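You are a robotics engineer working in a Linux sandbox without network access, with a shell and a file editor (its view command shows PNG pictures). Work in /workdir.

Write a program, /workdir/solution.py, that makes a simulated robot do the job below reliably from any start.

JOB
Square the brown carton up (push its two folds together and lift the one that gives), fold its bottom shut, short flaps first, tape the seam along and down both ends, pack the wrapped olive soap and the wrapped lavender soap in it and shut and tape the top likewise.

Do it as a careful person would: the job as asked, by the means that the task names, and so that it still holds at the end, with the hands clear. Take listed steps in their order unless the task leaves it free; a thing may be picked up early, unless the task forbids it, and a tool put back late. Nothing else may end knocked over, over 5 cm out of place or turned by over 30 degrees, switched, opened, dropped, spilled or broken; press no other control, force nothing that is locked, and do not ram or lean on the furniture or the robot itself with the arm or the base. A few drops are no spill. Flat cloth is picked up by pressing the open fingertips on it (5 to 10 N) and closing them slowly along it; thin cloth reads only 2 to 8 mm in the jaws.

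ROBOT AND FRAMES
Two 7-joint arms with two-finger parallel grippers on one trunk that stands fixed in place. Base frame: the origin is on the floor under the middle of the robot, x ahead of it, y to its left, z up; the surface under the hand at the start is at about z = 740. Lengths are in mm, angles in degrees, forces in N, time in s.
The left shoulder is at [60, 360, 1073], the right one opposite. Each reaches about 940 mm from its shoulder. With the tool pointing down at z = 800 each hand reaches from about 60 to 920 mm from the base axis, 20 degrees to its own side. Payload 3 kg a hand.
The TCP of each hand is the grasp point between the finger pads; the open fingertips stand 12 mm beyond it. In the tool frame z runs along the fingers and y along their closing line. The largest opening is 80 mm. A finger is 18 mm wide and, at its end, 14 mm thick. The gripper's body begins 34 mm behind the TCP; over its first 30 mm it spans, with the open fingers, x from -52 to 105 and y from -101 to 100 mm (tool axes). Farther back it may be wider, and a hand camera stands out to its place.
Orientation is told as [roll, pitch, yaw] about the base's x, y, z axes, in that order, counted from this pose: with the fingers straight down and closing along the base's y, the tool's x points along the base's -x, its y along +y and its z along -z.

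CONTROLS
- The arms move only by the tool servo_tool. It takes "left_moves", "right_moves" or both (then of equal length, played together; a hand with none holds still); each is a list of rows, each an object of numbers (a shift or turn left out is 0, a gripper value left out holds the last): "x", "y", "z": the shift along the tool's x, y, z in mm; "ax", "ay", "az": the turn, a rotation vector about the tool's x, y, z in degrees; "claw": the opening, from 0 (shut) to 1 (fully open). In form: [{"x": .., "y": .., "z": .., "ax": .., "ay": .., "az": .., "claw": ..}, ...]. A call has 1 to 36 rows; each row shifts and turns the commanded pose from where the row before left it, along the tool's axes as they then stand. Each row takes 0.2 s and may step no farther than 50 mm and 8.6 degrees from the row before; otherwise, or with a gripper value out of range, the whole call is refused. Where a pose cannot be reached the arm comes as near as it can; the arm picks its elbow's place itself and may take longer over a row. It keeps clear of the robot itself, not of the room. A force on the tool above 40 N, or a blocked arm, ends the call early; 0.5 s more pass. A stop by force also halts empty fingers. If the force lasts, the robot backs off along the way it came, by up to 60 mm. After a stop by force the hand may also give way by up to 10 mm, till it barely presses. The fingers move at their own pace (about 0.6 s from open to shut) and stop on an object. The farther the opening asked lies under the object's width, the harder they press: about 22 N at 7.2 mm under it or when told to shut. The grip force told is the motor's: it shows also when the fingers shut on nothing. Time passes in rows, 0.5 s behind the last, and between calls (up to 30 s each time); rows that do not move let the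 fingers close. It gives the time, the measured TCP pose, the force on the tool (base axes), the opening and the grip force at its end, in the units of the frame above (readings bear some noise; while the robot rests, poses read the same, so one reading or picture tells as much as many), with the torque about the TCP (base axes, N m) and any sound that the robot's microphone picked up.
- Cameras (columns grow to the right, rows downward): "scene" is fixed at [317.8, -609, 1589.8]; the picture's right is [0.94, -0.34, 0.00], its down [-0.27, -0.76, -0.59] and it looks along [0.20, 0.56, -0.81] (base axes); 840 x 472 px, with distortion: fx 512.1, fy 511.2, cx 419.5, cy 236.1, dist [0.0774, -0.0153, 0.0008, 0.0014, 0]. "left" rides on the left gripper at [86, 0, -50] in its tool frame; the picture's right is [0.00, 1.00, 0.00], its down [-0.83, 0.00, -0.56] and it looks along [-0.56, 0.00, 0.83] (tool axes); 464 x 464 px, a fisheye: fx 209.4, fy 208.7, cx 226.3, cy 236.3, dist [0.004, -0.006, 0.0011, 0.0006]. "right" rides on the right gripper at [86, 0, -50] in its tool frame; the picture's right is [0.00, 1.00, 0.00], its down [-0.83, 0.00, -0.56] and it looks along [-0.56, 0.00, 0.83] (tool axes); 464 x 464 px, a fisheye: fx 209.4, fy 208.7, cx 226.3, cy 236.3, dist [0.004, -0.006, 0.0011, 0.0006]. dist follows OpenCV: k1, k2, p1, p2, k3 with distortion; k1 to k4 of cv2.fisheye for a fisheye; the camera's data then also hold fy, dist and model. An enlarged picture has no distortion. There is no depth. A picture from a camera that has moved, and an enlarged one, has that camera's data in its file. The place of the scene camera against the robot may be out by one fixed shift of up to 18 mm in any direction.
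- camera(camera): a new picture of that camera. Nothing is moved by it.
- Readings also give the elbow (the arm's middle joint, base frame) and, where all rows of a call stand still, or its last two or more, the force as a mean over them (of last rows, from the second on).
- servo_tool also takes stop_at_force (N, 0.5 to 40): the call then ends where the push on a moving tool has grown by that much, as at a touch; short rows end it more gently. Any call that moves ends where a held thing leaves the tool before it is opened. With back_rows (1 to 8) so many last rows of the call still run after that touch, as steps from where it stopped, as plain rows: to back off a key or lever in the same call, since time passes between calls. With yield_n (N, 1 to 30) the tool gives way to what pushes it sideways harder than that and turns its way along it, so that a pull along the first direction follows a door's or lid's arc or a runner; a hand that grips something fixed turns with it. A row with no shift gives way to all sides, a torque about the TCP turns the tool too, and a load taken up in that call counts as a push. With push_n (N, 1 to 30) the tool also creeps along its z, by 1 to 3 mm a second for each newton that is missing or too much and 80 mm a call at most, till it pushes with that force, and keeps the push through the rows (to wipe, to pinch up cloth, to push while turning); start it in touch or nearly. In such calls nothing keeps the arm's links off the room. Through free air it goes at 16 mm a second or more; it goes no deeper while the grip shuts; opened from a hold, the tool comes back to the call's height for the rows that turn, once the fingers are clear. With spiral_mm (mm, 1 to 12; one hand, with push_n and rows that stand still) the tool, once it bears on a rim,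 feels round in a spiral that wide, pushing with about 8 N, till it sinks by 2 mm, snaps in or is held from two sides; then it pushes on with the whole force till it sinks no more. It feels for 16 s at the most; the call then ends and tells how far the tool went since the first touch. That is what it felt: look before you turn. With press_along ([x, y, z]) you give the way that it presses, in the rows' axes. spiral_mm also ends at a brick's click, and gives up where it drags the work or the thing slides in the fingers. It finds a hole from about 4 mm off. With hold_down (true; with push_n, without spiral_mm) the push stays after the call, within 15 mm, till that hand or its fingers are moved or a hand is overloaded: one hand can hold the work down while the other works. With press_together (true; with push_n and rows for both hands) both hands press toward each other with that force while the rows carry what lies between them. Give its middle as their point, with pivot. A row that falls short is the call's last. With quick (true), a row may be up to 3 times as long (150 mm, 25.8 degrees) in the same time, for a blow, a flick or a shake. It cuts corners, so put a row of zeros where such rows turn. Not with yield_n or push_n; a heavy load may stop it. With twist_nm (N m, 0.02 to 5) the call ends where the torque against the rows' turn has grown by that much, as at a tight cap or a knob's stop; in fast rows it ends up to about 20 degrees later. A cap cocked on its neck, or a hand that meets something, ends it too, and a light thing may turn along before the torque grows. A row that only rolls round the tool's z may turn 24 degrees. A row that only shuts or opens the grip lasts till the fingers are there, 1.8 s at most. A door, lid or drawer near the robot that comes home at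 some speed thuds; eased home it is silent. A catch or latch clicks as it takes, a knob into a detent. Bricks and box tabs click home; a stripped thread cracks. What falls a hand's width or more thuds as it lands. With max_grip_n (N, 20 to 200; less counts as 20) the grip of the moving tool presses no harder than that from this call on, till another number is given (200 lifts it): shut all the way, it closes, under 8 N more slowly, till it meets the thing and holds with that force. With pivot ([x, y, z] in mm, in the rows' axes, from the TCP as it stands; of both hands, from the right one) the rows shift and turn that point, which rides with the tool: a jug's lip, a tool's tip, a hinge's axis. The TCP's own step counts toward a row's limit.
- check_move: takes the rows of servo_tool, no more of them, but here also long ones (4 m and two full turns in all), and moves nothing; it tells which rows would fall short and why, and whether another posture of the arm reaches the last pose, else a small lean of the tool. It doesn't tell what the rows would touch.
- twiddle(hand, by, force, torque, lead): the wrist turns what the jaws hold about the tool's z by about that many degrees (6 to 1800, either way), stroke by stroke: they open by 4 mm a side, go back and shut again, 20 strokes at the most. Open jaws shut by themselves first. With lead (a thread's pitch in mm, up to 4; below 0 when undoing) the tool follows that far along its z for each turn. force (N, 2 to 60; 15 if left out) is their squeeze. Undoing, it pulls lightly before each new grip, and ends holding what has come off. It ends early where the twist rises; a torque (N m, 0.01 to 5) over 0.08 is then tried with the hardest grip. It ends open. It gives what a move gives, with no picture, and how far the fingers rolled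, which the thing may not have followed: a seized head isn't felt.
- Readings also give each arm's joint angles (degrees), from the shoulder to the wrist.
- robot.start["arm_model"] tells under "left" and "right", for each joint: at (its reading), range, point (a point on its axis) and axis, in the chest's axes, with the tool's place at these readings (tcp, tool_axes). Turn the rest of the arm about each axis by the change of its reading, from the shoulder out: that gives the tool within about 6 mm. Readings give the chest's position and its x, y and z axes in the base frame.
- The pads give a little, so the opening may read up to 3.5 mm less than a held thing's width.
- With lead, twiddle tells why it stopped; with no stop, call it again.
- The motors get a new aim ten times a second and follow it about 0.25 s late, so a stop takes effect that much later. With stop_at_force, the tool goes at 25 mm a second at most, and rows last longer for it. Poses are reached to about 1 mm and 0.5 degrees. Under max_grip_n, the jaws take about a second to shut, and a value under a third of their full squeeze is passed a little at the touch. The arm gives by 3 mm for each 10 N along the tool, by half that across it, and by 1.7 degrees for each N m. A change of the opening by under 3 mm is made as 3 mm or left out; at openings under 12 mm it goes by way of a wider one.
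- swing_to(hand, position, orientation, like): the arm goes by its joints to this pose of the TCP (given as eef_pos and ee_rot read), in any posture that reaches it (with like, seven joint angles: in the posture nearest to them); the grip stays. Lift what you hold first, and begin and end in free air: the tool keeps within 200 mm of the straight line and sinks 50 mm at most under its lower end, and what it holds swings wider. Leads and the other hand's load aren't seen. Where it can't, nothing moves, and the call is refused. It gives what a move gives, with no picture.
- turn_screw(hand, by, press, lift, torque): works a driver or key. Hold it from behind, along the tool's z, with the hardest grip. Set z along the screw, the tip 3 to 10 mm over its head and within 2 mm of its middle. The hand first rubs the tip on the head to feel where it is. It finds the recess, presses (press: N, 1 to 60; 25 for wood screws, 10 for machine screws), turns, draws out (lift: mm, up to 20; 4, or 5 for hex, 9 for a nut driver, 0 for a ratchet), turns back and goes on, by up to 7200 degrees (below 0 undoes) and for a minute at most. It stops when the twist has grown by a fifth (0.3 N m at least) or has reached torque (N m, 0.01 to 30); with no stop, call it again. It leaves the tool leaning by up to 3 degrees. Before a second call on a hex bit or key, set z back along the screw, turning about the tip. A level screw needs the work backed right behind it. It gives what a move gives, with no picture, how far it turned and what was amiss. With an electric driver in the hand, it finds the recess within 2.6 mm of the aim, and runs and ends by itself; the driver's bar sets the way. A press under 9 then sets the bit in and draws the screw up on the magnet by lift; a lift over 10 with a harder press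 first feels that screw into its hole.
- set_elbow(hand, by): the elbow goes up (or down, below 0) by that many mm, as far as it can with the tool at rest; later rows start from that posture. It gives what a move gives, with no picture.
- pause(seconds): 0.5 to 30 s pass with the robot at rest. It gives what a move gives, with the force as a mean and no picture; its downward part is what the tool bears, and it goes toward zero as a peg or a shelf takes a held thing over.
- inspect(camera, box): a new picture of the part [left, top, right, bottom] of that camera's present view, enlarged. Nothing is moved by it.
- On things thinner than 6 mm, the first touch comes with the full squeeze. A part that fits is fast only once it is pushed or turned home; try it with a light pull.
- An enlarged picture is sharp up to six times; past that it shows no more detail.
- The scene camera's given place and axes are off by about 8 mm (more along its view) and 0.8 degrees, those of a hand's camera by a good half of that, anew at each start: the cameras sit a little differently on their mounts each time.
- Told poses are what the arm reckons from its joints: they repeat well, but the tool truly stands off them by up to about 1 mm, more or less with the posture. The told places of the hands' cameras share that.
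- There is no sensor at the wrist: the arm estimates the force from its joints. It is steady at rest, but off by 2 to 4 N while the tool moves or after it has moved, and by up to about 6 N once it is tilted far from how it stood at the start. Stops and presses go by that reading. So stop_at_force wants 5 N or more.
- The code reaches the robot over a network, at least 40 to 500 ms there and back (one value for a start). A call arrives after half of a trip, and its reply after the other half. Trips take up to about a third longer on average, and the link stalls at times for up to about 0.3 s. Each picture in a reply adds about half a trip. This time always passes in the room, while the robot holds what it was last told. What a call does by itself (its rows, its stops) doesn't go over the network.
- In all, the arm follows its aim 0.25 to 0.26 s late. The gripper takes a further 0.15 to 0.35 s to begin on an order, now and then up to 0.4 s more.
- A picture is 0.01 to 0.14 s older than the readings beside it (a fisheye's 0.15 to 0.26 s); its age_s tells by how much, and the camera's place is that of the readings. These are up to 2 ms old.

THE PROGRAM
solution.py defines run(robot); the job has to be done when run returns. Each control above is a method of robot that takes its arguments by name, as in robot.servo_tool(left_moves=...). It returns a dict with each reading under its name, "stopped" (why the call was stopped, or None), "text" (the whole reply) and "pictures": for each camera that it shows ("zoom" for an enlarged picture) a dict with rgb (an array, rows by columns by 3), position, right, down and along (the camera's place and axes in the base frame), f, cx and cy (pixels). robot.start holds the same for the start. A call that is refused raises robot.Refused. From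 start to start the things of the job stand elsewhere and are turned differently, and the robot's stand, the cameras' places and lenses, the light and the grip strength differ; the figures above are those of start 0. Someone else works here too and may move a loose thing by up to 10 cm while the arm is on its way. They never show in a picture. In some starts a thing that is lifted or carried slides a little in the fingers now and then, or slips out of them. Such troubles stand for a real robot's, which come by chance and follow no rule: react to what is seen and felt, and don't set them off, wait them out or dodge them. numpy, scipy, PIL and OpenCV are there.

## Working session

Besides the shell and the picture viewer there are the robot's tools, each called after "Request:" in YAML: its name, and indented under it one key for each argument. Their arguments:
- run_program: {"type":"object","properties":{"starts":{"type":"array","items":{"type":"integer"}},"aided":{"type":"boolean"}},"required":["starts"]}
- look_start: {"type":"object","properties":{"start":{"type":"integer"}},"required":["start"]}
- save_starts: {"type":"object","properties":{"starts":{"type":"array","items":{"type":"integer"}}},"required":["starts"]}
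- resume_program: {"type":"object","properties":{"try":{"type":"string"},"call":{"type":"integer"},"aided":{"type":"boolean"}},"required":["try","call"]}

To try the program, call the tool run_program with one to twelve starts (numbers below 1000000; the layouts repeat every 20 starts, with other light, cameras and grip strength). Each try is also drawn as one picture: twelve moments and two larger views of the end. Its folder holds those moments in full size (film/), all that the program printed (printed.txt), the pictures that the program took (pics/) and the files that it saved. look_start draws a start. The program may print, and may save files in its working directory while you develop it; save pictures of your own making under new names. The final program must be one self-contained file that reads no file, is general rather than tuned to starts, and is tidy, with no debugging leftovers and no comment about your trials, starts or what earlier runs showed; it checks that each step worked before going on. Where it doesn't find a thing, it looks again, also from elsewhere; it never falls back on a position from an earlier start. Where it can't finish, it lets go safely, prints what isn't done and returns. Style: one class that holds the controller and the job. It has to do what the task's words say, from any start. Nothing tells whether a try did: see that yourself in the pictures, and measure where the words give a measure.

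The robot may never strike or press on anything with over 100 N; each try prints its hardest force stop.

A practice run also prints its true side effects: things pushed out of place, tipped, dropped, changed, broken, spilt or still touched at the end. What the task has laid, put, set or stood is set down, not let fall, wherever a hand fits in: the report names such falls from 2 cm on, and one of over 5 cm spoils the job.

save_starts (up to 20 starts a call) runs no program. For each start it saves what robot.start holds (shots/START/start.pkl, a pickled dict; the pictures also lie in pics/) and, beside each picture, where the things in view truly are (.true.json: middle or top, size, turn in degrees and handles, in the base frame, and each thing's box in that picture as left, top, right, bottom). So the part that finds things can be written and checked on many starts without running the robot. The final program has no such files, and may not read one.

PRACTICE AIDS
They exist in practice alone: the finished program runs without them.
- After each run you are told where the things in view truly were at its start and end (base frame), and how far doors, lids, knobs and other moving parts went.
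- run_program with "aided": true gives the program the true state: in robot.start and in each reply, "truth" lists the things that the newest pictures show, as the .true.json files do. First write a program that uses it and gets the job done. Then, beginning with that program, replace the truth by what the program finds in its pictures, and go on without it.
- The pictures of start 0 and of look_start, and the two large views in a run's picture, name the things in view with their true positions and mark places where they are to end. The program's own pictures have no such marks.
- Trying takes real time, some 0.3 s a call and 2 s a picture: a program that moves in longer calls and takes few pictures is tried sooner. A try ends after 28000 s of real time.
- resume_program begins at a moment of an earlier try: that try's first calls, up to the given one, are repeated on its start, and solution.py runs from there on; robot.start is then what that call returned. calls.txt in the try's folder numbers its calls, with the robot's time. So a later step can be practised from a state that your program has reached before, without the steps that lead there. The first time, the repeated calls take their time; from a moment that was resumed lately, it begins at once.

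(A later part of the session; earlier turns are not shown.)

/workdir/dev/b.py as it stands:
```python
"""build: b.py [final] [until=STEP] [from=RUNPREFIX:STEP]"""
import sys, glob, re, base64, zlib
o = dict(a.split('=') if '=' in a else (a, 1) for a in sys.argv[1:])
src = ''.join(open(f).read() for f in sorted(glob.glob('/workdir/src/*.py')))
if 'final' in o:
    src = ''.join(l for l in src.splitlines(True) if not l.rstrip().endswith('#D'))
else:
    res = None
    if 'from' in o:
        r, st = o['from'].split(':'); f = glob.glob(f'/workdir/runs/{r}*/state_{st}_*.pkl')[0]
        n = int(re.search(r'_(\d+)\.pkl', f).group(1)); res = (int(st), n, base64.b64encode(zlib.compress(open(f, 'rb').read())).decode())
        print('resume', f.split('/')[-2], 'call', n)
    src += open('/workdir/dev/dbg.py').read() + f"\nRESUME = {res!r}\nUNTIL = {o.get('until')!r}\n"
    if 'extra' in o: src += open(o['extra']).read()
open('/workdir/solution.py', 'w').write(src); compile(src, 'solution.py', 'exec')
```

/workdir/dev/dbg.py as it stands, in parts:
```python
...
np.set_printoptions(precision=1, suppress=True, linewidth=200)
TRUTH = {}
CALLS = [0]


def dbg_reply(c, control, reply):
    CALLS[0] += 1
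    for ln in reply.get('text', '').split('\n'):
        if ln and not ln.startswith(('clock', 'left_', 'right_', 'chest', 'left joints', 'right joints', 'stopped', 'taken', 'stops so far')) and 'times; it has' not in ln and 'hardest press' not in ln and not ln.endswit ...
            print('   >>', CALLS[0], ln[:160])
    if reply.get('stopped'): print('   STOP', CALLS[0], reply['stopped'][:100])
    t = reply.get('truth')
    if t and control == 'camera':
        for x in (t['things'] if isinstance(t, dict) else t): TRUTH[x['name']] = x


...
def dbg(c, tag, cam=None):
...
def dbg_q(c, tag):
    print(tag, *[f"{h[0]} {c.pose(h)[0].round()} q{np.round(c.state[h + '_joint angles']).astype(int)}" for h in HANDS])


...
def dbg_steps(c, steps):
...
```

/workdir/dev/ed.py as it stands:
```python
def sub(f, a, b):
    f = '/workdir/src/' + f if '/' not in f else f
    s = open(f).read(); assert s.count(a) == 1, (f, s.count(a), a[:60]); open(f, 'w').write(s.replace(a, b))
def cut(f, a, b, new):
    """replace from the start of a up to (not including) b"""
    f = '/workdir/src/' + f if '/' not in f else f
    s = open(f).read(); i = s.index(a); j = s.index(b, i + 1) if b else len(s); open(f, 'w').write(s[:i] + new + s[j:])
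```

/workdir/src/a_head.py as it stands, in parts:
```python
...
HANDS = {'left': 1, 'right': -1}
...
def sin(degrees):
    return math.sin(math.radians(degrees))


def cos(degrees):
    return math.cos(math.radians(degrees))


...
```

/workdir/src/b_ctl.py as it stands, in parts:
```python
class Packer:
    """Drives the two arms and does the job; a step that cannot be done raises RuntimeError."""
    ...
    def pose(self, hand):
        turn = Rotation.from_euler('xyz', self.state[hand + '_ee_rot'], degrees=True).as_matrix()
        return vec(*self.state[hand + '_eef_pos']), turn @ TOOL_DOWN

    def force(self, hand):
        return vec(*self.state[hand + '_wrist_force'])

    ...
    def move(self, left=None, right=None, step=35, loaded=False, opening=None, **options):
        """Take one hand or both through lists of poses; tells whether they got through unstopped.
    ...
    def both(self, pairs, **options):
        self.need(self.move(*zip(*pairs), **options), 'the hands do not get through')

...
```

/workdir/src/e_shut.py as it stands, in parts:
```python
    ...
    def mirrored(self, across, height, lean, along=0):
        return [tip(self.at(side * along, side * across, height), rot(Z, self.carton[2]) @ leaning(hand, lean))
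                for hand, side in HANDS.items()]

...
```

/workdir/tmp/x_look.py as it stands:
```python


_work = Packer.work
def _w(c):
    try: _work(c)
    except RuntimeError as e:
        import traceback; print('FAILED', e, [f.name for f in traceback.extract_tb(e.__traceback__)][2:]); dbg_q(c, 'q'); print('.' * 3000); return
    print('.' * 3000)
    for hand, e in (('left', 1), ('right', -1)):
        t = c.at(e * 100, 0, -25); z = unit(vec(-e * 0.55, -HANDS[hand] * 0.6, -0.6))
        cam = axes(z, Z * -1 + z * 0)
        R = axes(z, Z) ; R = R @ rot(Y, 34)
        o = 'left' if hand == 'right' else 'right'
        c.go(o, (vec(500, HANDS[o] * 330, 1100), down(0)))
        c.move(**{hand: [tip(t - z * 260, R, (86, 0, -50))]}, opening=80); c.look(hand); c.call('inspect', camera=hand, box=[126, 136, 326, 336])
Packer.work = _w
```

Request:
run_program:
  starts: [1,3,8]
  aided: true

```text
start 1: the program ran to its end; ended at 228 s after 129 calls; force stops 1, the hardest at 40 N; side effects: parcel back bottom is still touched; parcel front bottom is still touched; picture: runs/044_start1/film.png
truly, at the start (base frame, mm): brown carton middle [647.0, -208.0, 742.0], turned 110.0 degrees; wrapped olive soap middle [586.0, 151.0, 760.0], turned 123.0 degrees; brown carton inside top [689.0, -193.0, 818.0], turned 110.0 degrees; wrapped lavender soap middle [733.0, 171.0, 760.0], turned 41.0 degrees; brown carton left top flap middle [579.0, -270.0, 748.0], turned to 0.0 degrees (shut 90.0, open 0.0); brown carton front top flap middle [564.0, -238.0, 742.0], turned to 0.0 degrees (shut 90.0, open 0.0); brown carton right bottom flap middle [664.0, -5.0, 744.0], turned to -0.0 degrees (shut 90.0, open 0.0); brown carton back top flap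 middle [513.0, -97.0, 751.0], turned to 0.0 degrees (shut 90.0, open 0.0); brown carton right wall middle [584.0, -33.0, 744.0], turned to 2.0 degrees (shut 90.0, open 0.0); brown carton left wall middle [659.0, -241.0, 748.0], turned to 2.0 degrees (shut 90.0, open 0.0); brown carton back bottom flap middle [680.0, -36.0, 751.0], turned to 0.0 degrees (shut 90.0, open 0.0); brown carton right top flap middle [504.0, -63.0, 744.0], turned to -0.0 degrees (shut 90.0, open 0.0); brown carton back wall middle [596.0, -67.0, 751.0], turned to 178.0 degrees (shut 90.0, open 0.0); brown carton left bottom flap middle [739.0, -212.0, 748.0], turned to 0.0 degrees (shut 90.0, open 0.0); brown carton front bottom flap middle [731.0, -177.0, 742.0], turned to 0.0 degrees (shut 90.0, open 0.0)
truly, at the end (base frame, mm): brown carton middle [533.0, 9.0, 866.0], turned 0.0 degrees; wrapped olive soap middle [588.0, 410.0, 760.0], turned 0.0 degrees; wrapped lavender soap middle [739.0, 310.0, 760.0], turned -1.0 degrees; brown carton back bottom flap middle [569.0, 167.0, 954.0], turned to -12.6 degrees (shut 90.0, open 0.0); brown carton front bottom flap middle [533.0, 1.0, 954.0], turned to -12.5 degrees (shut 90.0, open 0.0); brown carton back wall middle [569.0, 158.0, 866.0], turned to 103.9 degrees (shut 90.0, open 0.0); brown carton left bottom flap middle [440.0, 84.0, 951.0], turned to 0.3 degrees (shut 90.0, open 0.0); brown carton right bottom flap middle [663.0, 83.0, 951.0], turned to -0.0 degrees (shut 90.0, open 0.0); brown carton left wall middle [440.0, 84.0, 866.0], turned to 76.1 degrees (shut 90.0, open 0.0); brown carton right wall middle [663.0, 83.0, 866.0], turned to 76.1 degrees (shut 90.0, open 0.0); brown carton front top flap middle [533.0, 10.0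, 778.0], turned to 1.0 degrees (shut 90.0, open 0.0); brown carton back top flap middle [569.0, 158.0, 778.0], turned to 0.2 degrees (shut 90.0, open 0.0); brown carton left top flap middle [440.0, 84.0, 782.0], turned to 0.2 degrees (shut 90.0, open 0.0); brown carton right top flap middle [663.0, 83.0, 782.0], turned to -0.0 degrees (shut 90.0, open 0.0)
truly, parts that move: brown carton left top flap turns from 90 (shut) to 0 (open) degrees: 0 at the start, 0 to 0.2 on the way, 0.2 at the end; brown carton front top flap turns from 90 (shut) to 0 (open) degrees: 0 at the start, 0 to 1.8 on the way, 1 at the end; brown carton right bottom flap turns from 90 (shut) to 0 (open) degrees: -0 at the start, -0.1 to -0 on the way, -0 at the end; brown carton back top flap turns from 90 (shut) to 0 (open) degrees: 0 at the start, -0.2 to 0.6 on the way, 0.2 at the end; brown carton right wall turns from 90 (shut) to 0 (open) degrees: 2 at the start, 2 to 134.9 on the way, 76.1 at the end; brown carton left wall turns from 90 (shut) to 0 (open) degrees: 2 at the start, 2 to 134.9 on the way, 76.1 at the end; brown carton back bottom flap turns from 90 (shut) to 0 (open) degrees: 0 at the start, -12.6 to 0.6 on the way, -12.6 at the end; brown carton right top flap turns from 90 (shut) to 0 (open) degrees: -0 at the start, -0 to -0 on the way, -0 at the end
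................................................................................................................................................................................................................................................................................................................................................................................................................................................................................................................................................................................................................................................................................................................................................................................................................................................................................................................................................................................................................................................................................................................................................................................................................................................................................................................................................................................................................................................................................................................................................................................................................................................................................................................................................................................................................................................................................................................................................................................................................................................................................................................................................................................................................................................................................................................................................................................................................................................................................................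...................................................................................................

start 3: the program ran to its end; ended at 113 s after 60 calls; force stops 1, the hardest at 40 N; side effects: none; picture: runs/044_start3/film.png
truly, at the start (base frame, mm): brown carton middle [635.0, -75.0, 742.0], turned -90.0 degrees; wrapped olive soap middle [596.0, 251.0, 760.0], turned 125.0 degrees; brown carton inside top [590.0, -75.0, 818.0], turned -90.0 degrees; wrapped lavender soap middle [749.0, 149.0, 760.0], turned -112.0 degrees; brown carton back bottom flap middle [546.0, -225.0, 751.0], turned to 0.0 degrees (shut 90.0, open 0.0); brown carton back wall middle [635.0, -225.0, 751.0], turned to 178.0 degrees (shut 90.0, open 0.0); brown carton right bottom flap middle [550.0, -260.0, 744.0], turned to -0.0 degrees (shut 90.0, open 0.0); brown carton right wall middle [635.0, -260.0, 744.0], turned to 2.0 degrees (shut 90.0, open 0.0); brown carton front bottom flap middle [546.0, -75.0, 742.0], turned to 0.0 degrees (shut 90.0, open 0.0); brown carton back top flap middle [724.0, -225.0, 751.0], turned to 0.0 degrees (shut 90.0, open 0.0); brown carton left bottom flap middle [550.0, -40.0, 748.0], turned to 0.0 degrees (shut 90.0, open 0.0); brown carton left wall middle [635.0, -40.0, 748.0], turned to 2.0 degrees (shut 90.0, open 0.0); brown carton right top flap middle [720.0, -260.0, 744.0], turned to -0.0 degrees (shut 90.0, open 0.0); brown carton front top flap middle [724.0, -75.0, 742.0], turned to 0.0 degrees (shut 90.0, open 0.0); brown carton left top flap middle [720.0, -40.0, 748.0], turned to 0.0 degrees (shut 90.0, open 0.0); red tape gun middle [689.0, -486.0, 769.0], turned 10.0 degrees
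truly, at the end (base frame, mm): brown carton middle [571.0, 78.0, 742.0], turned -90.0 degrees; wrapped olive soap middle [697.0, 310.0, 760.0], turned 0.0 degrees; brown carton inside top [526.0, 78.0, 818.0], turned -90.0 degrees; wrapped lavender soap middle [756.0, 400.0, 760.0], turned 180.0 degrees; brown carton right wall middle [571.0, -107.0, 744.0], turned to 2.0 degrees (shut 90.0, open 0.0); brown carton left wall middle [571.0, 113.0, 748.0], turned to 2.0 degrees (shut 90.0, open 0.0); brown carton right bottom flap middle [486.0, -107.0, 744.0], turned to -0.0 degrees (shut 90.0, open 0.0); brown carton left top flap middle [656.0, 113.0, 748.0], turned to 0.0 degrees (shut 90.0, open 0.0); brown carton right top flap middle [656.0, -107.0, 744.0], turned to -0.0 degrees (shut 90.0, open 0.0); brown carton left bottom flap middle [486.0, 113.0, 748.0], turned to 0.0 degrees (shut 90.0, open 0.0); brown carton back wall middle [571.0, -72.0, 751.0], turned to 178.0 degrees (shut 90.0, open 0.0); brown carton back bottom flap middle [482.0, -72.0, 751.0], turned to 0.0 degrees (shut 90.0, open 0.0); brown carton back top flap middle [660.0, -72.0, 751.0], turned to 0.0 degrees (shut 90.0, open 0.0); brown carton front top flap middle [660.0, 78.0, 742.0], turned to 0.1 degrees (shut 90.0, open 0.0); brown carton front bottom flap middle [482.0, 78.0, 742.0], turned to 0.1 degrees (shut 90.0, open 0.0); red tape gun middle [689.0, -486.0, 769.0], turned 10.0 degrees
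truly, parts that move: brown carton back bottom flap turns from 90 (shut) to 0 (open) degrees: 0 at the start, 0 to 0 on the way, 0 at the end; brown carton back wall turns from 90 (shut) to 0 (open) degrees: 178 at the start, 178 to 178 on the way, 178 at the end; brown carton right bottom flap turns from 90 (shut) to 0 (open) degrees: -0 at the start, -0 to -0 on the way, -0 at the end; brown carton right wall turns from 90 (shut) to 0 (open) degrees: 2 at the start, 2 to 2 on the way, 2 at the end; brown carton front bottom flap turns from 90 (shut) to 0 (open) degrees: 0 at the start, 0 to 0.1 on the way, 0.1 at the end; brown carton back top flap turns from 90 (shut) to 0 (open) degrees: 0 at the start, 0 to 0 on the way, 0 at the end; brown carton left bottom flap turns from 90 (shut) to 0 (open) degrees: 0 at the start, 0 to 0 on the way, 0 at the end; brown carton left wall turns from 90 (shut) to 0 (open) degrees: 2 at the start, 2 to 2 on the way, 2 at the end
......................................................................................................................................................................................................................................................................................................................................................................................................................................................................................................................................................................................................................................................................................................................................................................................................................................................................................................................................................................................................................................................................................................................................................................................................................................................................................................................................................................................................................................................................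.............................................................................................................................................................................................................................................................................................................................................................................................................................................................................................................................................................................................................................................................................................................................................................................................................................................................................................................................................................................................................................................................................................................................

start 8: the program ran to its end; ended at 117 s after 74 calls; force stops 1, the hardest at 40 N; side effects: parcel right is still touched; parcel left is still touched; picture: runs/044_start8/film.png
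truly, at the start (base frame, mm): brown carton middle [482.0, -224.0, 742.0], turned -104.0 degrees; wrapped olive soap middle [336.0, 56.0, 760.0], turned -75.0 degrees; brown carton inside top [438.0, -214.0, 818.0], turned -104.0 degrees; wrapped lavender soap middle [468.0, 101.0, 760.0], turned -117.0 degrees; brown carton back top flap middle [533.0, -391.0, 751.0], turned to 0.0 degrees (shut 90.0, open 0.0); brown carton back wall middle [446.0, -370.0, 751.0], turned to 178.0 degrees (shut 90.0, open 0.0); brown carton back bottom flap middle [360.0, -349.0, 751.0], turned to 0.0 degrees (shut 90.0, open 0.0); brown carton front top flap middle [568.0, -245.0, 742.0], turned to 0.0 degrees (shut 90.0, open 0.0); brown carton left top flap middle [573.0, -210.0, 748.0], turned to 0.0 degrees (shut 90.0, open 0.0); brown carton left wall middle [490.0, -190.0, 748.0], turned to 2.0 degrees (shut 90.0, open 0.0); brown carton front bottom flap middle [395.0, -203.0, 742.0], turned to 0.0 degrees (shut 90.0, open 0.0); brown carton left bottom flap middle [408.0, -170.0, 748.0], turned to 0.0 degrees (shut 90.0, open 0.0); leaflet middle [794.0, -300.0, 873.0], turned -90.0 degrees; red tape gun middle [489.0, -636.0, 769.0], turned 10.0 degrees
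truly, at the end (base frame, mm): brown carton middle [563.0, 54.0, 744.0], turned -91.0 degrees; wrapped olive soap middle [694.0, 320.0, 760.0], turned -180.0 degrees; wrapped lavender soap middle [428.0, 320.0, 760.0], turned 0.0 degrees; brown carton left wall middle [565.0, 181.0, 821.0], turned to 102.7 degrees (shut 90.0, open 0.0); brown carton right wall middle [562.0, -43.0, 818.0], turned to 102.7 degrees (shut 90.0, open 0.0); brown carton left top flap middle [650.0, 179.0, 821.0], turned to 0.0 degrees (shut 90.0, open 0.0); brown carton left bottom flap middle [480.0, 182.0, 821.0], turned to 0.0 degrees (shut 90.0, open 0.0); brown carton back wall middle [564.0, 84.0, 895.0], turned to 77.3 degrees (shut 90.0, open 0.0); brown carton right top flap middle [647.0, -44.0, 817.0], turned to -0.0 degrees (shut 90.0, open 0.0); brown carton right bottom flap middle [477.0, -42.0, 818.0], turned to -0.0 degrees (shut 90.0, open 0.0); brown carton back top flap middle [653.0, 83.0, 894.0], turned to 0.0 degrees (shut 90.0, open 0.0); brown carton back bottom flap middle [475.0, 85.0, 895.0], turned to 0.0 degrees (shut 90.0, open 0.0); brown carton front top flap middle [652.0, 53.0, 744.0], turned to 0.1 degrees (shut 90.0, open 0.0); brown carton front bottom flap middle [474.0, 55.0, 744.0], turned to 0.1 degrees (shut 90.0, open 0.0); leaflet middle [794.0, -300.0, 873.0], turned -90.0 degrees
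truly, parts that move: brown carton back top flap turns from 90 (shut) to 0 (open) degrees: 0 at the start, 0 to 0 on the way, 0 at the end; brown carton back wall turns from 90 (shut) to 0 (open) degrees: 178 at the start, 77.3 to 178 on the way, 77.3 at the end; brown carton back bottom flap turns from 90 (shut) to 0 (open) degrees: 0 at the start, 0 to 0 on the way, 0 at the end; brown carton front top flap turns from 90 (shut) to 0 (open) degrees: 0 at the start, 0 to 0.1 on the way, 0.1 at the end; brown carton left top flap turns from 90 (shut) to 0 (open) degrees: 0 at the start, 0 to 0 on the way, 0 at the end; brown carton left wall turns from 90 (shut) to 0 (open) degrees: 2 at the start, 2 to 102.7 on the way, 102.7 at the end; brown carton front bottom flap turns from 90 (shut) to 0 (open) degrees: 0 at the start, 0 to 0.1 on the way, 0.1 at the end; brown carton left bottom flap turns from 90 (shut) to 0 (open) degrees: 0 at the start, 0 to 0 on the way, 0 at the end
............................................................................................................................................................................................................................................................................................................................................................................................................................................................................................................................................................................................................................................................................................................................................................................................................................................................................................................................................................................................................................................................................................................................................................................................................................................................................................................................................................................................................................................................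.......................................................................................................................................................................................................................................................................................................................................................................................................................................................................................................................................................................................................................................................................................................................................................................................................................................................................................................................................................................................................................................................................................................................................
```

```bash
cd /workdir; ls -la --time-style=full-iso runs | tail -4
```

```text
drwxr-xr-x  4 agent agent 4096 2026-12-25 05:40:36.961186653 +0000 043_start0
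drwxr-xr-x  4 agent agent 4096 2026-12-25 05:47:57.381205229 +0000 044_start1
drwxr-xr-x  4 agent agent 4096 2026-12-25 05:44:52.473197430 +0000 044_start3
drwxr-xr-x  4 agent agent 4096 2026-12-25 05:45:26.869198881 +0000 044_start8
```

```bash
cd /workdir; cat > dev/p.sh <<'EOF'
#!/bin/sh
# compact view of a run's log: p.sh RUNPREFIX_startN [tail-n]
d=$(ls -d /workdir/runs/${1}* | tail -1)
f=$d/log.txt; [ -f $f ] || f=$d/printed.txt
grep -v '^\.\.\.\.' $f | tail -${2:-300} | sed -E 's/\.0([],])/\1/g; s/ +/ /g; s/\. / /g; s/\.\]/]/g; s/the force on the tool changed.*/touch/' | cut -c1-200
EOF
for s in 1 3 8; do echo "#### $s"; sh dev/p.sh 044_start$s; done
```

```text
#### 1
calib 364 787 0.35 [-2.25, -1.62, 3.77, -0.43, 0.29, -0.36, -1.01, 0.41, 7.2, -0.33, -0, -0.26]
 lavender grades [68 60]
table front 440.0 left 506.0
flat [ 623.4 -138.5 110.2] err [ 2 -1 0.2]
olive [586.6 151.4 -57 40 ] err [0.6 0.4 0 ]
lavender [ 735.3 171.1 -136.8 40 ] err [2.3 0.1 2.2]
gun [ 694.1 -537.2 9.3] err [ 5.1 -1.2 -0.7]
spot [570 80 0] leaflet None
== 1 survey call 13
lavender [ 732.8 172.8 -138.3 40 ] [733 171 41]
park lavender [ 732.8 172.8 -138.3 40 ] [ 740 310 -180]
lavender [ 738.6 313.2 -180.9 40 ] [739 310 -1]
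park lavender [ 738.6 313.2 -180.9 40 ] [ 738.6 313.2 -180.9]
olive [585 153.1 -56.9 40 ] [586 151 123]
park olive [585 153.1 -56.9 40 ] [ 590 410 -180]
olive [ 588.9 412.9 -180.6 40 ] [588 410 0]
park olive [ 588.9 412.9 -180.6 40 ] [ 588.9 412.9 -180.6]
== 2 park_soaps call 45
flat [ 622.9 -137.5 110.3] err [ 1.5 -0 0.3]
route [ 622.9 -137.5 110.3] [570 5 163.5]
[52|84s] pressed FL [-1 3 10] FR [-1 -2 8]
q l [688 -9 764] q[ 16 58 20 78 -22 48 -75] r [ 594 -198 765] q[ 24 34 -6 123 9 23 -53]
[54|93s] slid FL [ 4 2 10] FR [-2 0 11]
q l [509 136 764] q[ 16 28 8 135 -14 18 -26] r [602 -53 765] q[ 24 41 6 109 -7 31 -82]
flat [568.4 8.3 162.5] err [-3.3 1.2 0.5]
route [568.4 8.3 162.5] [570 5 216.3]
[62|104s] pressed FL [-2 -0 9] FR [-4 -3 10]
q l [616 104 764] q[ 11 40 14 111 -17 31 -81] r [522 -84 764] q[ 25 32 5 128 -7 21 -28]
[63|109s] slid FL [ 4 4 11] FR [-7 -3 11]
q l [525 100 764] q[ 25 31 4 129 -5 20 -30] r [617 -89 764] q[ 10 42 16 109 -19 32 -78]
flat [573.7 7.2 213 ] err [ 0.6 0 -0 ]
route [573.7 7.2 213 ] [570 5 270]
[71|120s] pressed FL [-3 0 10] FR [-3 -3 10]
q l [661 167 760] q[ 12 42 6 106 -7 32 -97] r [560 -18 765] q[ 19 40 14 112 -19 30 -14]
[72|126s] slid FL [4 2 9] FR [-3 -2 11]
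q l [485 165 761] q[ 30 26 -4 141 8 13 -43] r [584 -20 765] q[ 8 45 25 107 -31 35 -66]
flat [569.8 4.9 268.9] err [ 0.1 -0.1 -0.1]
== 3 slide_flat call 77
[80|137s] squeezed 9.0 FL [ 0 16 2] FR [ 1 -17 2]
[81|138s] squeezed 14.9 FL [-1 26 2] FR [ -0 -28 5]
[83|141s] angle 12 C [572, 81, 742] y-91.0 t0 W12 b:0,-0,0,0 t:0,-0,0,0 FL [ 0 25 3] FR [ 1 -27 4]
[87|146s] angle 45 C [572, 81, 743] y-91.0 t1 W47 b:0,-0,0,0 t:0,-0,0,0 FL [-0 14 1] FR [ 1 -12 8]
[90|151s] angle 75 C [573, 77, 745] y-91.0 t1 W78 b:0,-0,0,0 t:0,-0,0,0 FL [ 1 14 1] FR [ 2 -12 12]
[92|153s] angle 88 C [571, 35, 745] y-91.0 t2 W109 b:0,-0,0,0 t:0,-0,0,0 FL [2 6 1] FR [ 2 -2 5]
[95|160s] over C [571, 48, 742] y-91.0 t0 W122 b:0,-0,0,0 t:0,-0,0,0 FL [0 2 0] FR [ 4 -1 2]
 STOP 97 stopped in row 11 (right hand): touch
[97|163s] limit C [573, 55, 742] y-91.0 t0 W135 b:0,-0,0,0 t:0,-0,0,0 FL [ 1 -1 2] FR [ 4 -2 4]
tube [571.4 64.3 270.3 84.3] 0.95 [573 66 -91] 82.6
== 4 square_up call 104
[107|183s] pinched FL [-2 11 2] FR [ 1 -11 4]
[109|191s] down FL [-0 9 7] FR [ 0 -13 0]
[115] standing [557.2 57.1 -88.5 0.4 2.1] 0.9 err [-0.3 0.1 0.5] W89 b:0,-0,0,0 t:0,-0,2,0
== 5 stand_on_top call 115
[119|211s] flap held 3.1 FL [1 0 1] FR [-2 -0 -2]
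[126] standing [551.3 83.4 -0.5 3.5 15.1] 0.92 err [-0.2 -0.1 -0.5] W74 b:0,-0,0,-0 t:0,-0,1,-0
== 6 steer call 126
 STOP 129 stopped in row 5 (left hand): the force on the tool passed its limit at 40 N (the readings are from 
FAILED the hands do not get through ['spread_long_flaps', 'both', 'need']
q l [570 156 976] q[ 12 5 6 129 27 43 -92] r [531 11 976] q[ 0 13 36 124 15 35 -66]
#### 3
calib 419 822 0.32 [-2.75, 0.88, 2.21, -0.26, 0.18, 0.35, 1.9, 4.15, -11.84, 0.16, -0.17, -0.9]
 olive grades [79 71]
 lavender grades [68 62]
table front 436.0 left 554.0
flat [ 636.4 -152 270.2] err [ 1.4 -2 0.2]
olive [596.5 250.4 -55.6 40 ] err [ 0.5 -0.6 -0.6]
lavender [ 752.8 147.5 -112.4 40 ] err [ 3.8 -1.5 -0.4]
gun [ 694.6 -488.2 9.7] err [ 5.6 -2.2 -0.3]
spot [570 80 0] leaflet None
== 1 survey call 13
olive [596.8 249.7 -55.3 40 ] [596 251 125]
park olive [596.8 249.7 -55.3 40 ] [ 695 310 -180]
olive [ 698.1 308.8 -180.8 40 ] [697 310 0]
park olive [ 698.1 308.8 -180.8 40 ] [ 698.1 308.8 -180.8]
lavender [ 749.7 148.1 -111.7 40 ] [ 749 149 -112]
park lavender [ 749.7 148.1 -111.7 40 ] [ 755 400 -180]
lavender [ 756.1 399.1 -180.4 40 ] [756 400 180]
park lavender [ 756.1 399.1 -180.4 40 ] [ 756.1 399.1 -180.4]
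== 2 park_soaps call 45
flat [ 635.9 -150.4 269.8] err [ 0.9 -0.4 -0.2]
route [ 635.9 -150.4 269.8] [570 5 270]
[52|98s] pressed FL [-5 2 9] FR [-1 -1 10]
q l [637 10 760] q[ 17 49 16 95 -19 38 -48] r [ 637 -200 765] q[ 28 39 -12 114 16 28 -85]
[53|103s] slid FL [ 2 0 11] FR [-2 -8 12]
q l [573 163 760] q[ 4 34 15 125 -22 22 -54] r [572 -47 765] q[ 42 38 -10 114 13 28 -67]
flat [571.3 1.8 269.9] err [ 0.3 -1.2 -0.1]
== 3 slide_flat call 58
 STOP 60 stopped in row 4 (left hand): the force on the tool passed its limit at 40 N (the readings are from 
FAILED the hands do not get through ['square_up', 'both', 'need']
q l [572 210 753] q[ -3 34 16 128 -13 18 -67] r [ 571 -203 757] q[ 37 35 -17 124 -9 28 -59]
#### 8
calib 355 770 0.3 [3.22, 3.36, -1.2, -0.12, 0.33, -0.58, 0.99, -1.03, -2.04, -0.03, 0.93, -0.42]
 lavender grades [77 66]
table front 232.0 left 406.0
flat [ 463.6 -299 256.5] err [-0.3 -2.2 0.5]
olive [334.5 56.4 -75.1 40 ] err [-1.5 0.4 -0.1]
lavender [ 467.6 103 -116.1 40 ] err [-0.4 2 0.9]
gun [ 492.2 -635.1 9.7] err None
spot [560 90 0] leaflet [ 794 -300 -90]
== 1 survey call 13
lavender [ 467.9 103.1 -116.8 40 ] [ 468 101 -117]
park lavender [ 467.9 103.1 -116.8 40 ] [425 320 0]
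 STOP 24 stopped in row 4 (left hand): touch
lavender [426.7 320.9 0.6 40 ] [428 320 0]
park lavender [426.7 320.9 0.6 40 ] [426.7 320.9 0.6]
olive [335.4 58.3 -75.2 40 ] [336 56 -75]
park olive [335.4 58.3 -75.2 40 ] [ 695 320 -180]
olive [ 694.5 320.5 -179.6 40 ] [ 694 320 -180]
park olive [ 694.5 320.5 -179.6 40 ] [ 694.5 320.5 -179.6]
== 2 park_soaps call 45
flat [ 463.6 -296.4 256.3] err [-0.2 0.4 0.3]
route [ 463.6 -296.4 256.3] [560 15 270]
[52|82s] pressed FL [-0 -1 11] FR [-2 1 8]
q l [ 483 -136 761] q[ 54 45 -4 102 5 34 -51] r [ 459 -345 765] q[ 3 20 0 154 2 7 -82]
[54|91s] slid FL [ 6 -0 14] FR [-5 2 9]
q l [546 177 760] q[ 26 30 -4 131 8 18 -68] r [567 -31 765] q[ 30 38 3 113 -4 29 -61]
flat [561.3 15.4 268.9] err [-0.4 0.4 -0.1]
== 3 slide_flat call 59
[62|101s] squeezed 9.0 FL [ 1 15 4] FR [ -1 -14 3]
[63|102s] squeezed 15.4 FL [ 1 30 5] FR [ -3 -28 6]
[65|105s] angle 12 C [563, 91, 742] y-91.0 t0 W12 b:0,-0,0,0 t:0,-0,0,0 FL [ 2 25 6] FR [ -0 -25 4]
[69|110s] angle 45 C [563, 91, 743] y-91.0 t1 W47 b:0,-0,0,0 t:0,-0,0,0 FL [ 4 10 3] FR [ -0 -12 9]
[72|115s] angle 75 C [564, 87, 744] y-91.0 t1 W78 b:0,-0,0,0 t:0,-0,0,0 FL [ 2 10 3] FR [ -1 -11 12]
 STOP 74 stopped in row 7 (left hand): the force on the tool passed its limit at 40 N (the readings are from 
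FAILED the hands do not get through ['square_up', 'both', 'need']
q l [566 213 755] q[ -4 34 18 129 35 18 -114] r [562 -33 901] q[ 38 33 2 96 -26 77 -36]
```

```bash
cd /workdir; python3 -c "
import cv2
a=cv2.imread('runs/044_start1/film.png'); h=a.shape[0]; cv2.imwrite('tmp/b.jpg', a[int(h*0.6):])"; tail -5 runs/044_start1/calls.txt; grep STOP runs/044_start*/printed.txt
```

```text
125 222.4 s camera
126 222.6 s camera
127 224.7 s servo_tool
128 226.3 s servo_tool
129 227.8 s servo_tool
runs/044_start1/printed.txt:   STOP 97 stopped in row 11 (right hand): the force on the tool changed by as much as was asked; the commanded
runs/044_start1/printed.txt:   STOP 129 stopped in row 5 (left hand): the force on the tool passed its limit at 40 N (the readings are from 
runs/044_start3/printed.txt:   STOP 60 stopped in row 4 (left hand): the force on the tool passed its limit at 40 N (the readings are from 
runs/044_start8/printed.txt:   STOP 24 stopped in row 4 (left hand): the force on the tool changed by as much as was asked; the commanded p
runs/044_start8/printed.txt:   STOP 74 stopped in row 7 (left hand): the force on the tool passed its limit at 40 N (the readings are from 
```

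View /workdir/tmp/b.jpg

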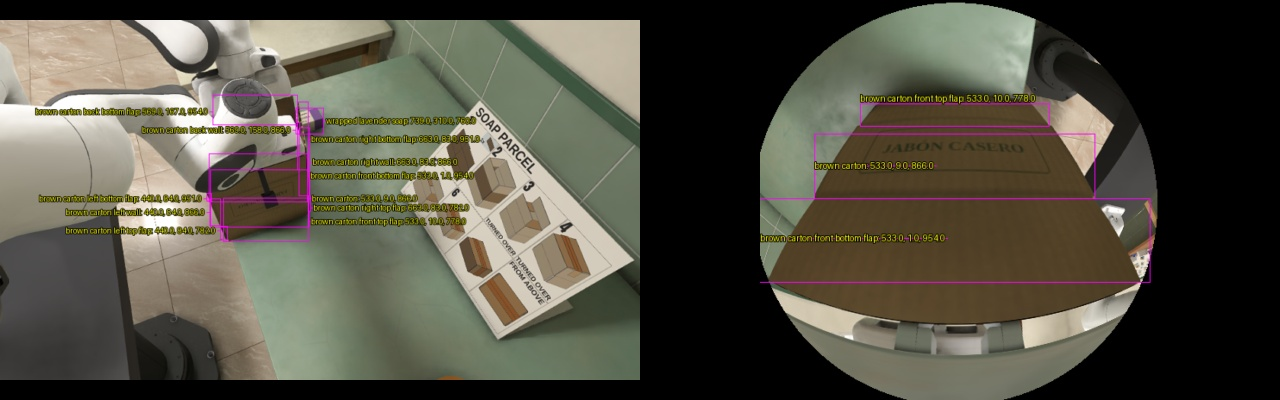

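```bash
cd /workdir; python3 - <<'EOF'
exec(open('dev/ed.py').read())
sub('/workdir/dev/dbg.py', "TRUTH = {}\n", "TRUTH = {}\nimport builtins as _b\ndef print(*a, **k):\n    if 'Fake' in globals(): return _b.print(*a, **k)\n    with open('log.txt', 'a') as f: _b.print(*a, file=f)\n")
sub('/workdir/dev/dbg.py', "reply['stopped'][:100])", "reply['stopped'][:75], 'FL', c.force('left').round(), 'FR', c.force('right').round())")
s = open('tmp/x_look.py').read().replace("print('.' * 3000); ", "").replace("    print('.' * 3000)\n", "").replace("print('FAILED', e,", "_b.print('FAILED', e); print('FAILED', e,")
open('tmp/x_look.py', 'w').write(s)
EOF
cat > tmp/x.py <<'EOF'


def _w(c):
    dbg_steps(c, [])
    shear = 75 * sin(c.skew)
    dbg_q(c, 'q')
    def pushing(angle, along):
        return c.mirrored(66 + 46 * sin(angle), 46 * cos(angle) + 4 * sin(angle), 20, along)
    square = -2 * np.sign(shear)
    c.aim = dict(zip(HANDS, c.mirrored(50, 46, 20, shear)))
    c.both([c.mirrored(50, 46, 20, shear)])
    for angle in np.linspace(0, 48, 9):
        ok = c.move(*zip(pushing(angle, np.interp(angle, (15, 60), (shear, square)))), step=8, loaded=True)
        dbg(c, f'{angle} {ok}', 'left'); print(c.pose('left')[0] - c.aim['left'][0], c.pose('right')[0] - c.aim['right'][0], c.state['left_torque'])
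        if not ok: break
Packer.work = _w
EOF
python3 dev/b.py from=044_start1:6 extra=tmp/x.py
```

```text
resume 044_start1 call 126
```

Request:
resume_program:
  try: "044_start1"
  call: 128
  aided: true

```text
start 1: the program ran to its end; ended at 236 s after 19 calls; force stops 0; side effects: parcel back bottom is still touched; parcel front bottom is still touched; picture: runs/045_start1/film.png
truly, at the start (base frame, mm): brown carton middle [647.0, -208.0, 742.0], turned 110.0 degrees; wrapped olive soap middle [586.0, 151.0, 760.0], turned 123.0 degrees; brown carton inside top [689.0, -193.0, 818.0], turned 110.0 degrees; wrapped lavender soap middle [733.0, 171.0, 760.0], turned 41.0 degrees; brown carton left top flap middle [579.0, -270.0, 748.0], turned to 0.0 degrees (shut 90.0, open 0.0); brown carton front top flap middle [564.0, -238.0, 742.0], turned to 0.0 degrees (shut 90.0, open 0.0); brown carton right bottom flap middle [664.0, -5.0, 744.0], turned to -0.0 degrees (shut 90.0, open 0.0); brown carton back top flap middle [513.0, -97.0, 751.0], turned to 0.0 degrees (shut 90.0, open 0.0); brown carton right wall middle [584.0, -33.0, 744.0], turned to 2.0 degrees (shut 90.0, open 0.0); brown carton left wall middle [659.0, -241.0, 748.0], turned to 2.0 degrees (shut 90.0, open 0.0); brown carton back bottom flap middle [680.0, -36.0, 751.0], turned to 0.0 degrees (shut 90.0, open 0.0); brown carton right top flap middle [504.0, -63.0, 744.0], turned to -0.0 degrees (shut 90.0, open 0.0); brown carton back wall middle [596.0, -67.0, 751.0], turned to 178.0 degrees (shut 90.0, open 0.0); brown carton left bottom flap middle [739.0, -212.0, 748.0], turned to 0.0 degrees (shut 90.0, open 0.0); brown carton front bottom flap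 middle [731.0, -177.0, 742.0], turned to 0.0 degrees (shut 90.0, open 0.0)
truly, at the end (base frame, mm): brown carton middle [548.0, 7.0, 866.0], turned 1.0 degrees; wrapped lavender soap middle [739.0, 310.0, 760.0], turned -1.0 degrees; brown carton back bottom flap middle [555.0, 188.0, 944.0], turned to -44.3 degrees (shut 90.0, open 0.0); brown carton front bottom flap middle [549.0, -20.0, 944.0], turned to -45.3 degrees (shut 90.0, open 0.0); brown carton back wall middle [556.0, 161.0, 866.0], turned to 93.8 degrees (shut 90.0, open 0.0); brown carton left bottom flap middle [441.0, 83.0, 951.0], turned to 0.3 degrees (shut 90.0, open 0.0); brown carton right bottom flap middle [664.0, 86.0, 951.0], turned to -0.0 degrees (shut 90.0, open 0.0); brown carton left wall middle [440.0, 83.0, 866.0], turned to 86.2 degrees (shut 90.0, open 0.0); brown carton back top flap middle [556.0, 161.0, 778.0], turned to 0.2 degrees (shut 90.0, open 0.0); brown carton front top flap middle [548.0, 8.0, 778.0], turned to 0.7 degrees (shut 90.0, open 0.0); brown carton left top flap middle [440.0, 83.0, 782.0], turned to 0.2 degrees (shut 90.0, open 0.0); brown carton right top flap middle [664.0, 86.0, 782.0], turned to -0.0 degrees (shut 90.0, open 0.0)
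truly, parts that move: brown carton left top flap turns from 90 (shut) to 0 (open) degrees: 0 at the start, 0 to 0.2 on the way, 0.2 at the end; brown carton front top flap turns from 90 (shut) to 0 (open) degrees: 0 at the start, 0 to 1.8 on the way, 0.7 at the end; brown carton right bottom flap turns from 90 (shut) to 0 (open) degrees: -0 at the start, -0.1 to -0 on the way, -0 at the end; brown carton back top flap turns from 90 (shut) to 0 (open) degrees: 0 at the start, -0.2 to 0.6 on the way, 0.2 at the end; brown carton right wall turns from 90 (shut) to 0 (open) degrees: 2 at the start, 2 to 134.9 on the way, 74.8 at the end; brown carton left wall turns from 90 (shut) to 0 (open) degrees: 2 at the start, 2 to 134.9 on the way, 86.2 at the end; brown carton back bottom flap turns from 90 (shut) to 0 (open) degrees: 0 at the start, -44.3 to 0.6 on the way, -44.3 at the end; brown carton right top flap turns from 90 (shut) to 0 (open) degrees: -0 at the start, -0.1 to -0 on the way, -0 at the end
```

```bash
cd /workdir; sh dev/p.sh
```

```text
q l [570 137 975] q[ 13 6 7 128 27 42 -90] r [531 30 974] q[ 2 15 36 121 12 34 -63]
[128|228s] 0.0 True C [531, 9, 866] y0.0 t90 Wnan b:0,nan,-11,-11 t:0,nan,1,-0 FL [-1 -4 1] FR [-0 2 -2]
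[ 0.2 -0.9 -0.4] [ 0.3 0.3 -0.4] [0.18, -0.28, 0.08]
[130|229s] 6.0 True C [532, 9, 866] y-1.0 t90 Wnan b:0,nan,-14,-14 t:0,nan,1,-0 FL [-3 -3 -1] FR [ 0 4 -1]
[ 0.1 -1.6 -0.8] [ 0.1 0.5 -0.3] [0, -0.38, 0.15]
[132|230s] 12.0 True C [532, 9, 867] y-1.0 t90 Wnan b:0,nan,-18,-18 t:0,nan,1,-0 FL [-1 -7 0] FR [ 1 4 -2]
[-0.3 -1.5 -1.4] [ 1.2 0.9 -0.4] [0.27, -0.28, 0.11]
[134|231s] 18.0 True C [534, 8, 866] y-1.0 t90 Wnan b:0,nan,-20,-21 t:0,nan,1,-0 FL [-2 -4 2] FR [ 0 6 -1]
[ 0.5 -1.6 -1.7] [ 0.7 0.8 -0.7] [0.07, -0.25, 0.11]
[136|232s] 24.0 True C [538, 8, 866] y0.0 t90 Wnan b:0,-0,-23,-23 t:0,nan,1,0 FL [ -2 -10 2] FR [-1 6 -1]
[ 0.3 -1.9 -0.1] [0.4 2 0.5] [0.19, -0.29, 0.09]
[138|233s] 30.0 True C [541, 8, 866] y0.0 t90 Wnan b:0,-0,-28,-27 t:0,nan,1,0 FL [ 1 -9 5] FR [-1 7 2]
[ 0.2 -1.9 0.7] [0.2 2.9 1.1] [0.04, -0.07, -0.01]
[140|234s] 36.0 True C [543, 8, 866] y0.0 t90 Wnan b:0,-0,-34,-33 t:0,nan,1,0 FL [ 1 -8 3] FR [-3 8 1]
[ 0.8 -1.9 1 ] [0.1 2.1 1.3] [-0.13, -0.14, 0.02]
[142|235s] 42.0 True C [546, 7, 866] y1.0 t90 Wnan b:0,-0,-39,-39 t:0,nan,1,0 FL [-1 -7 3] FR [-4 7 4]
[ 0.7 -2.1 1.1] [0.2 2.1 2 ] [-0.09, -0.26, 0.04]
[144|236s] 48.0 True C [548, 7, 866] y1.0 t90 Wnan b:0,-0,-45,-44 t:0,nan,1,0 FL [ 0 -6 6] FR [-4 6 3]
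[ 1.1 -1.7 1.6] [0.1 1.8 2 ] [0.04, -0.29, 0.03]
```

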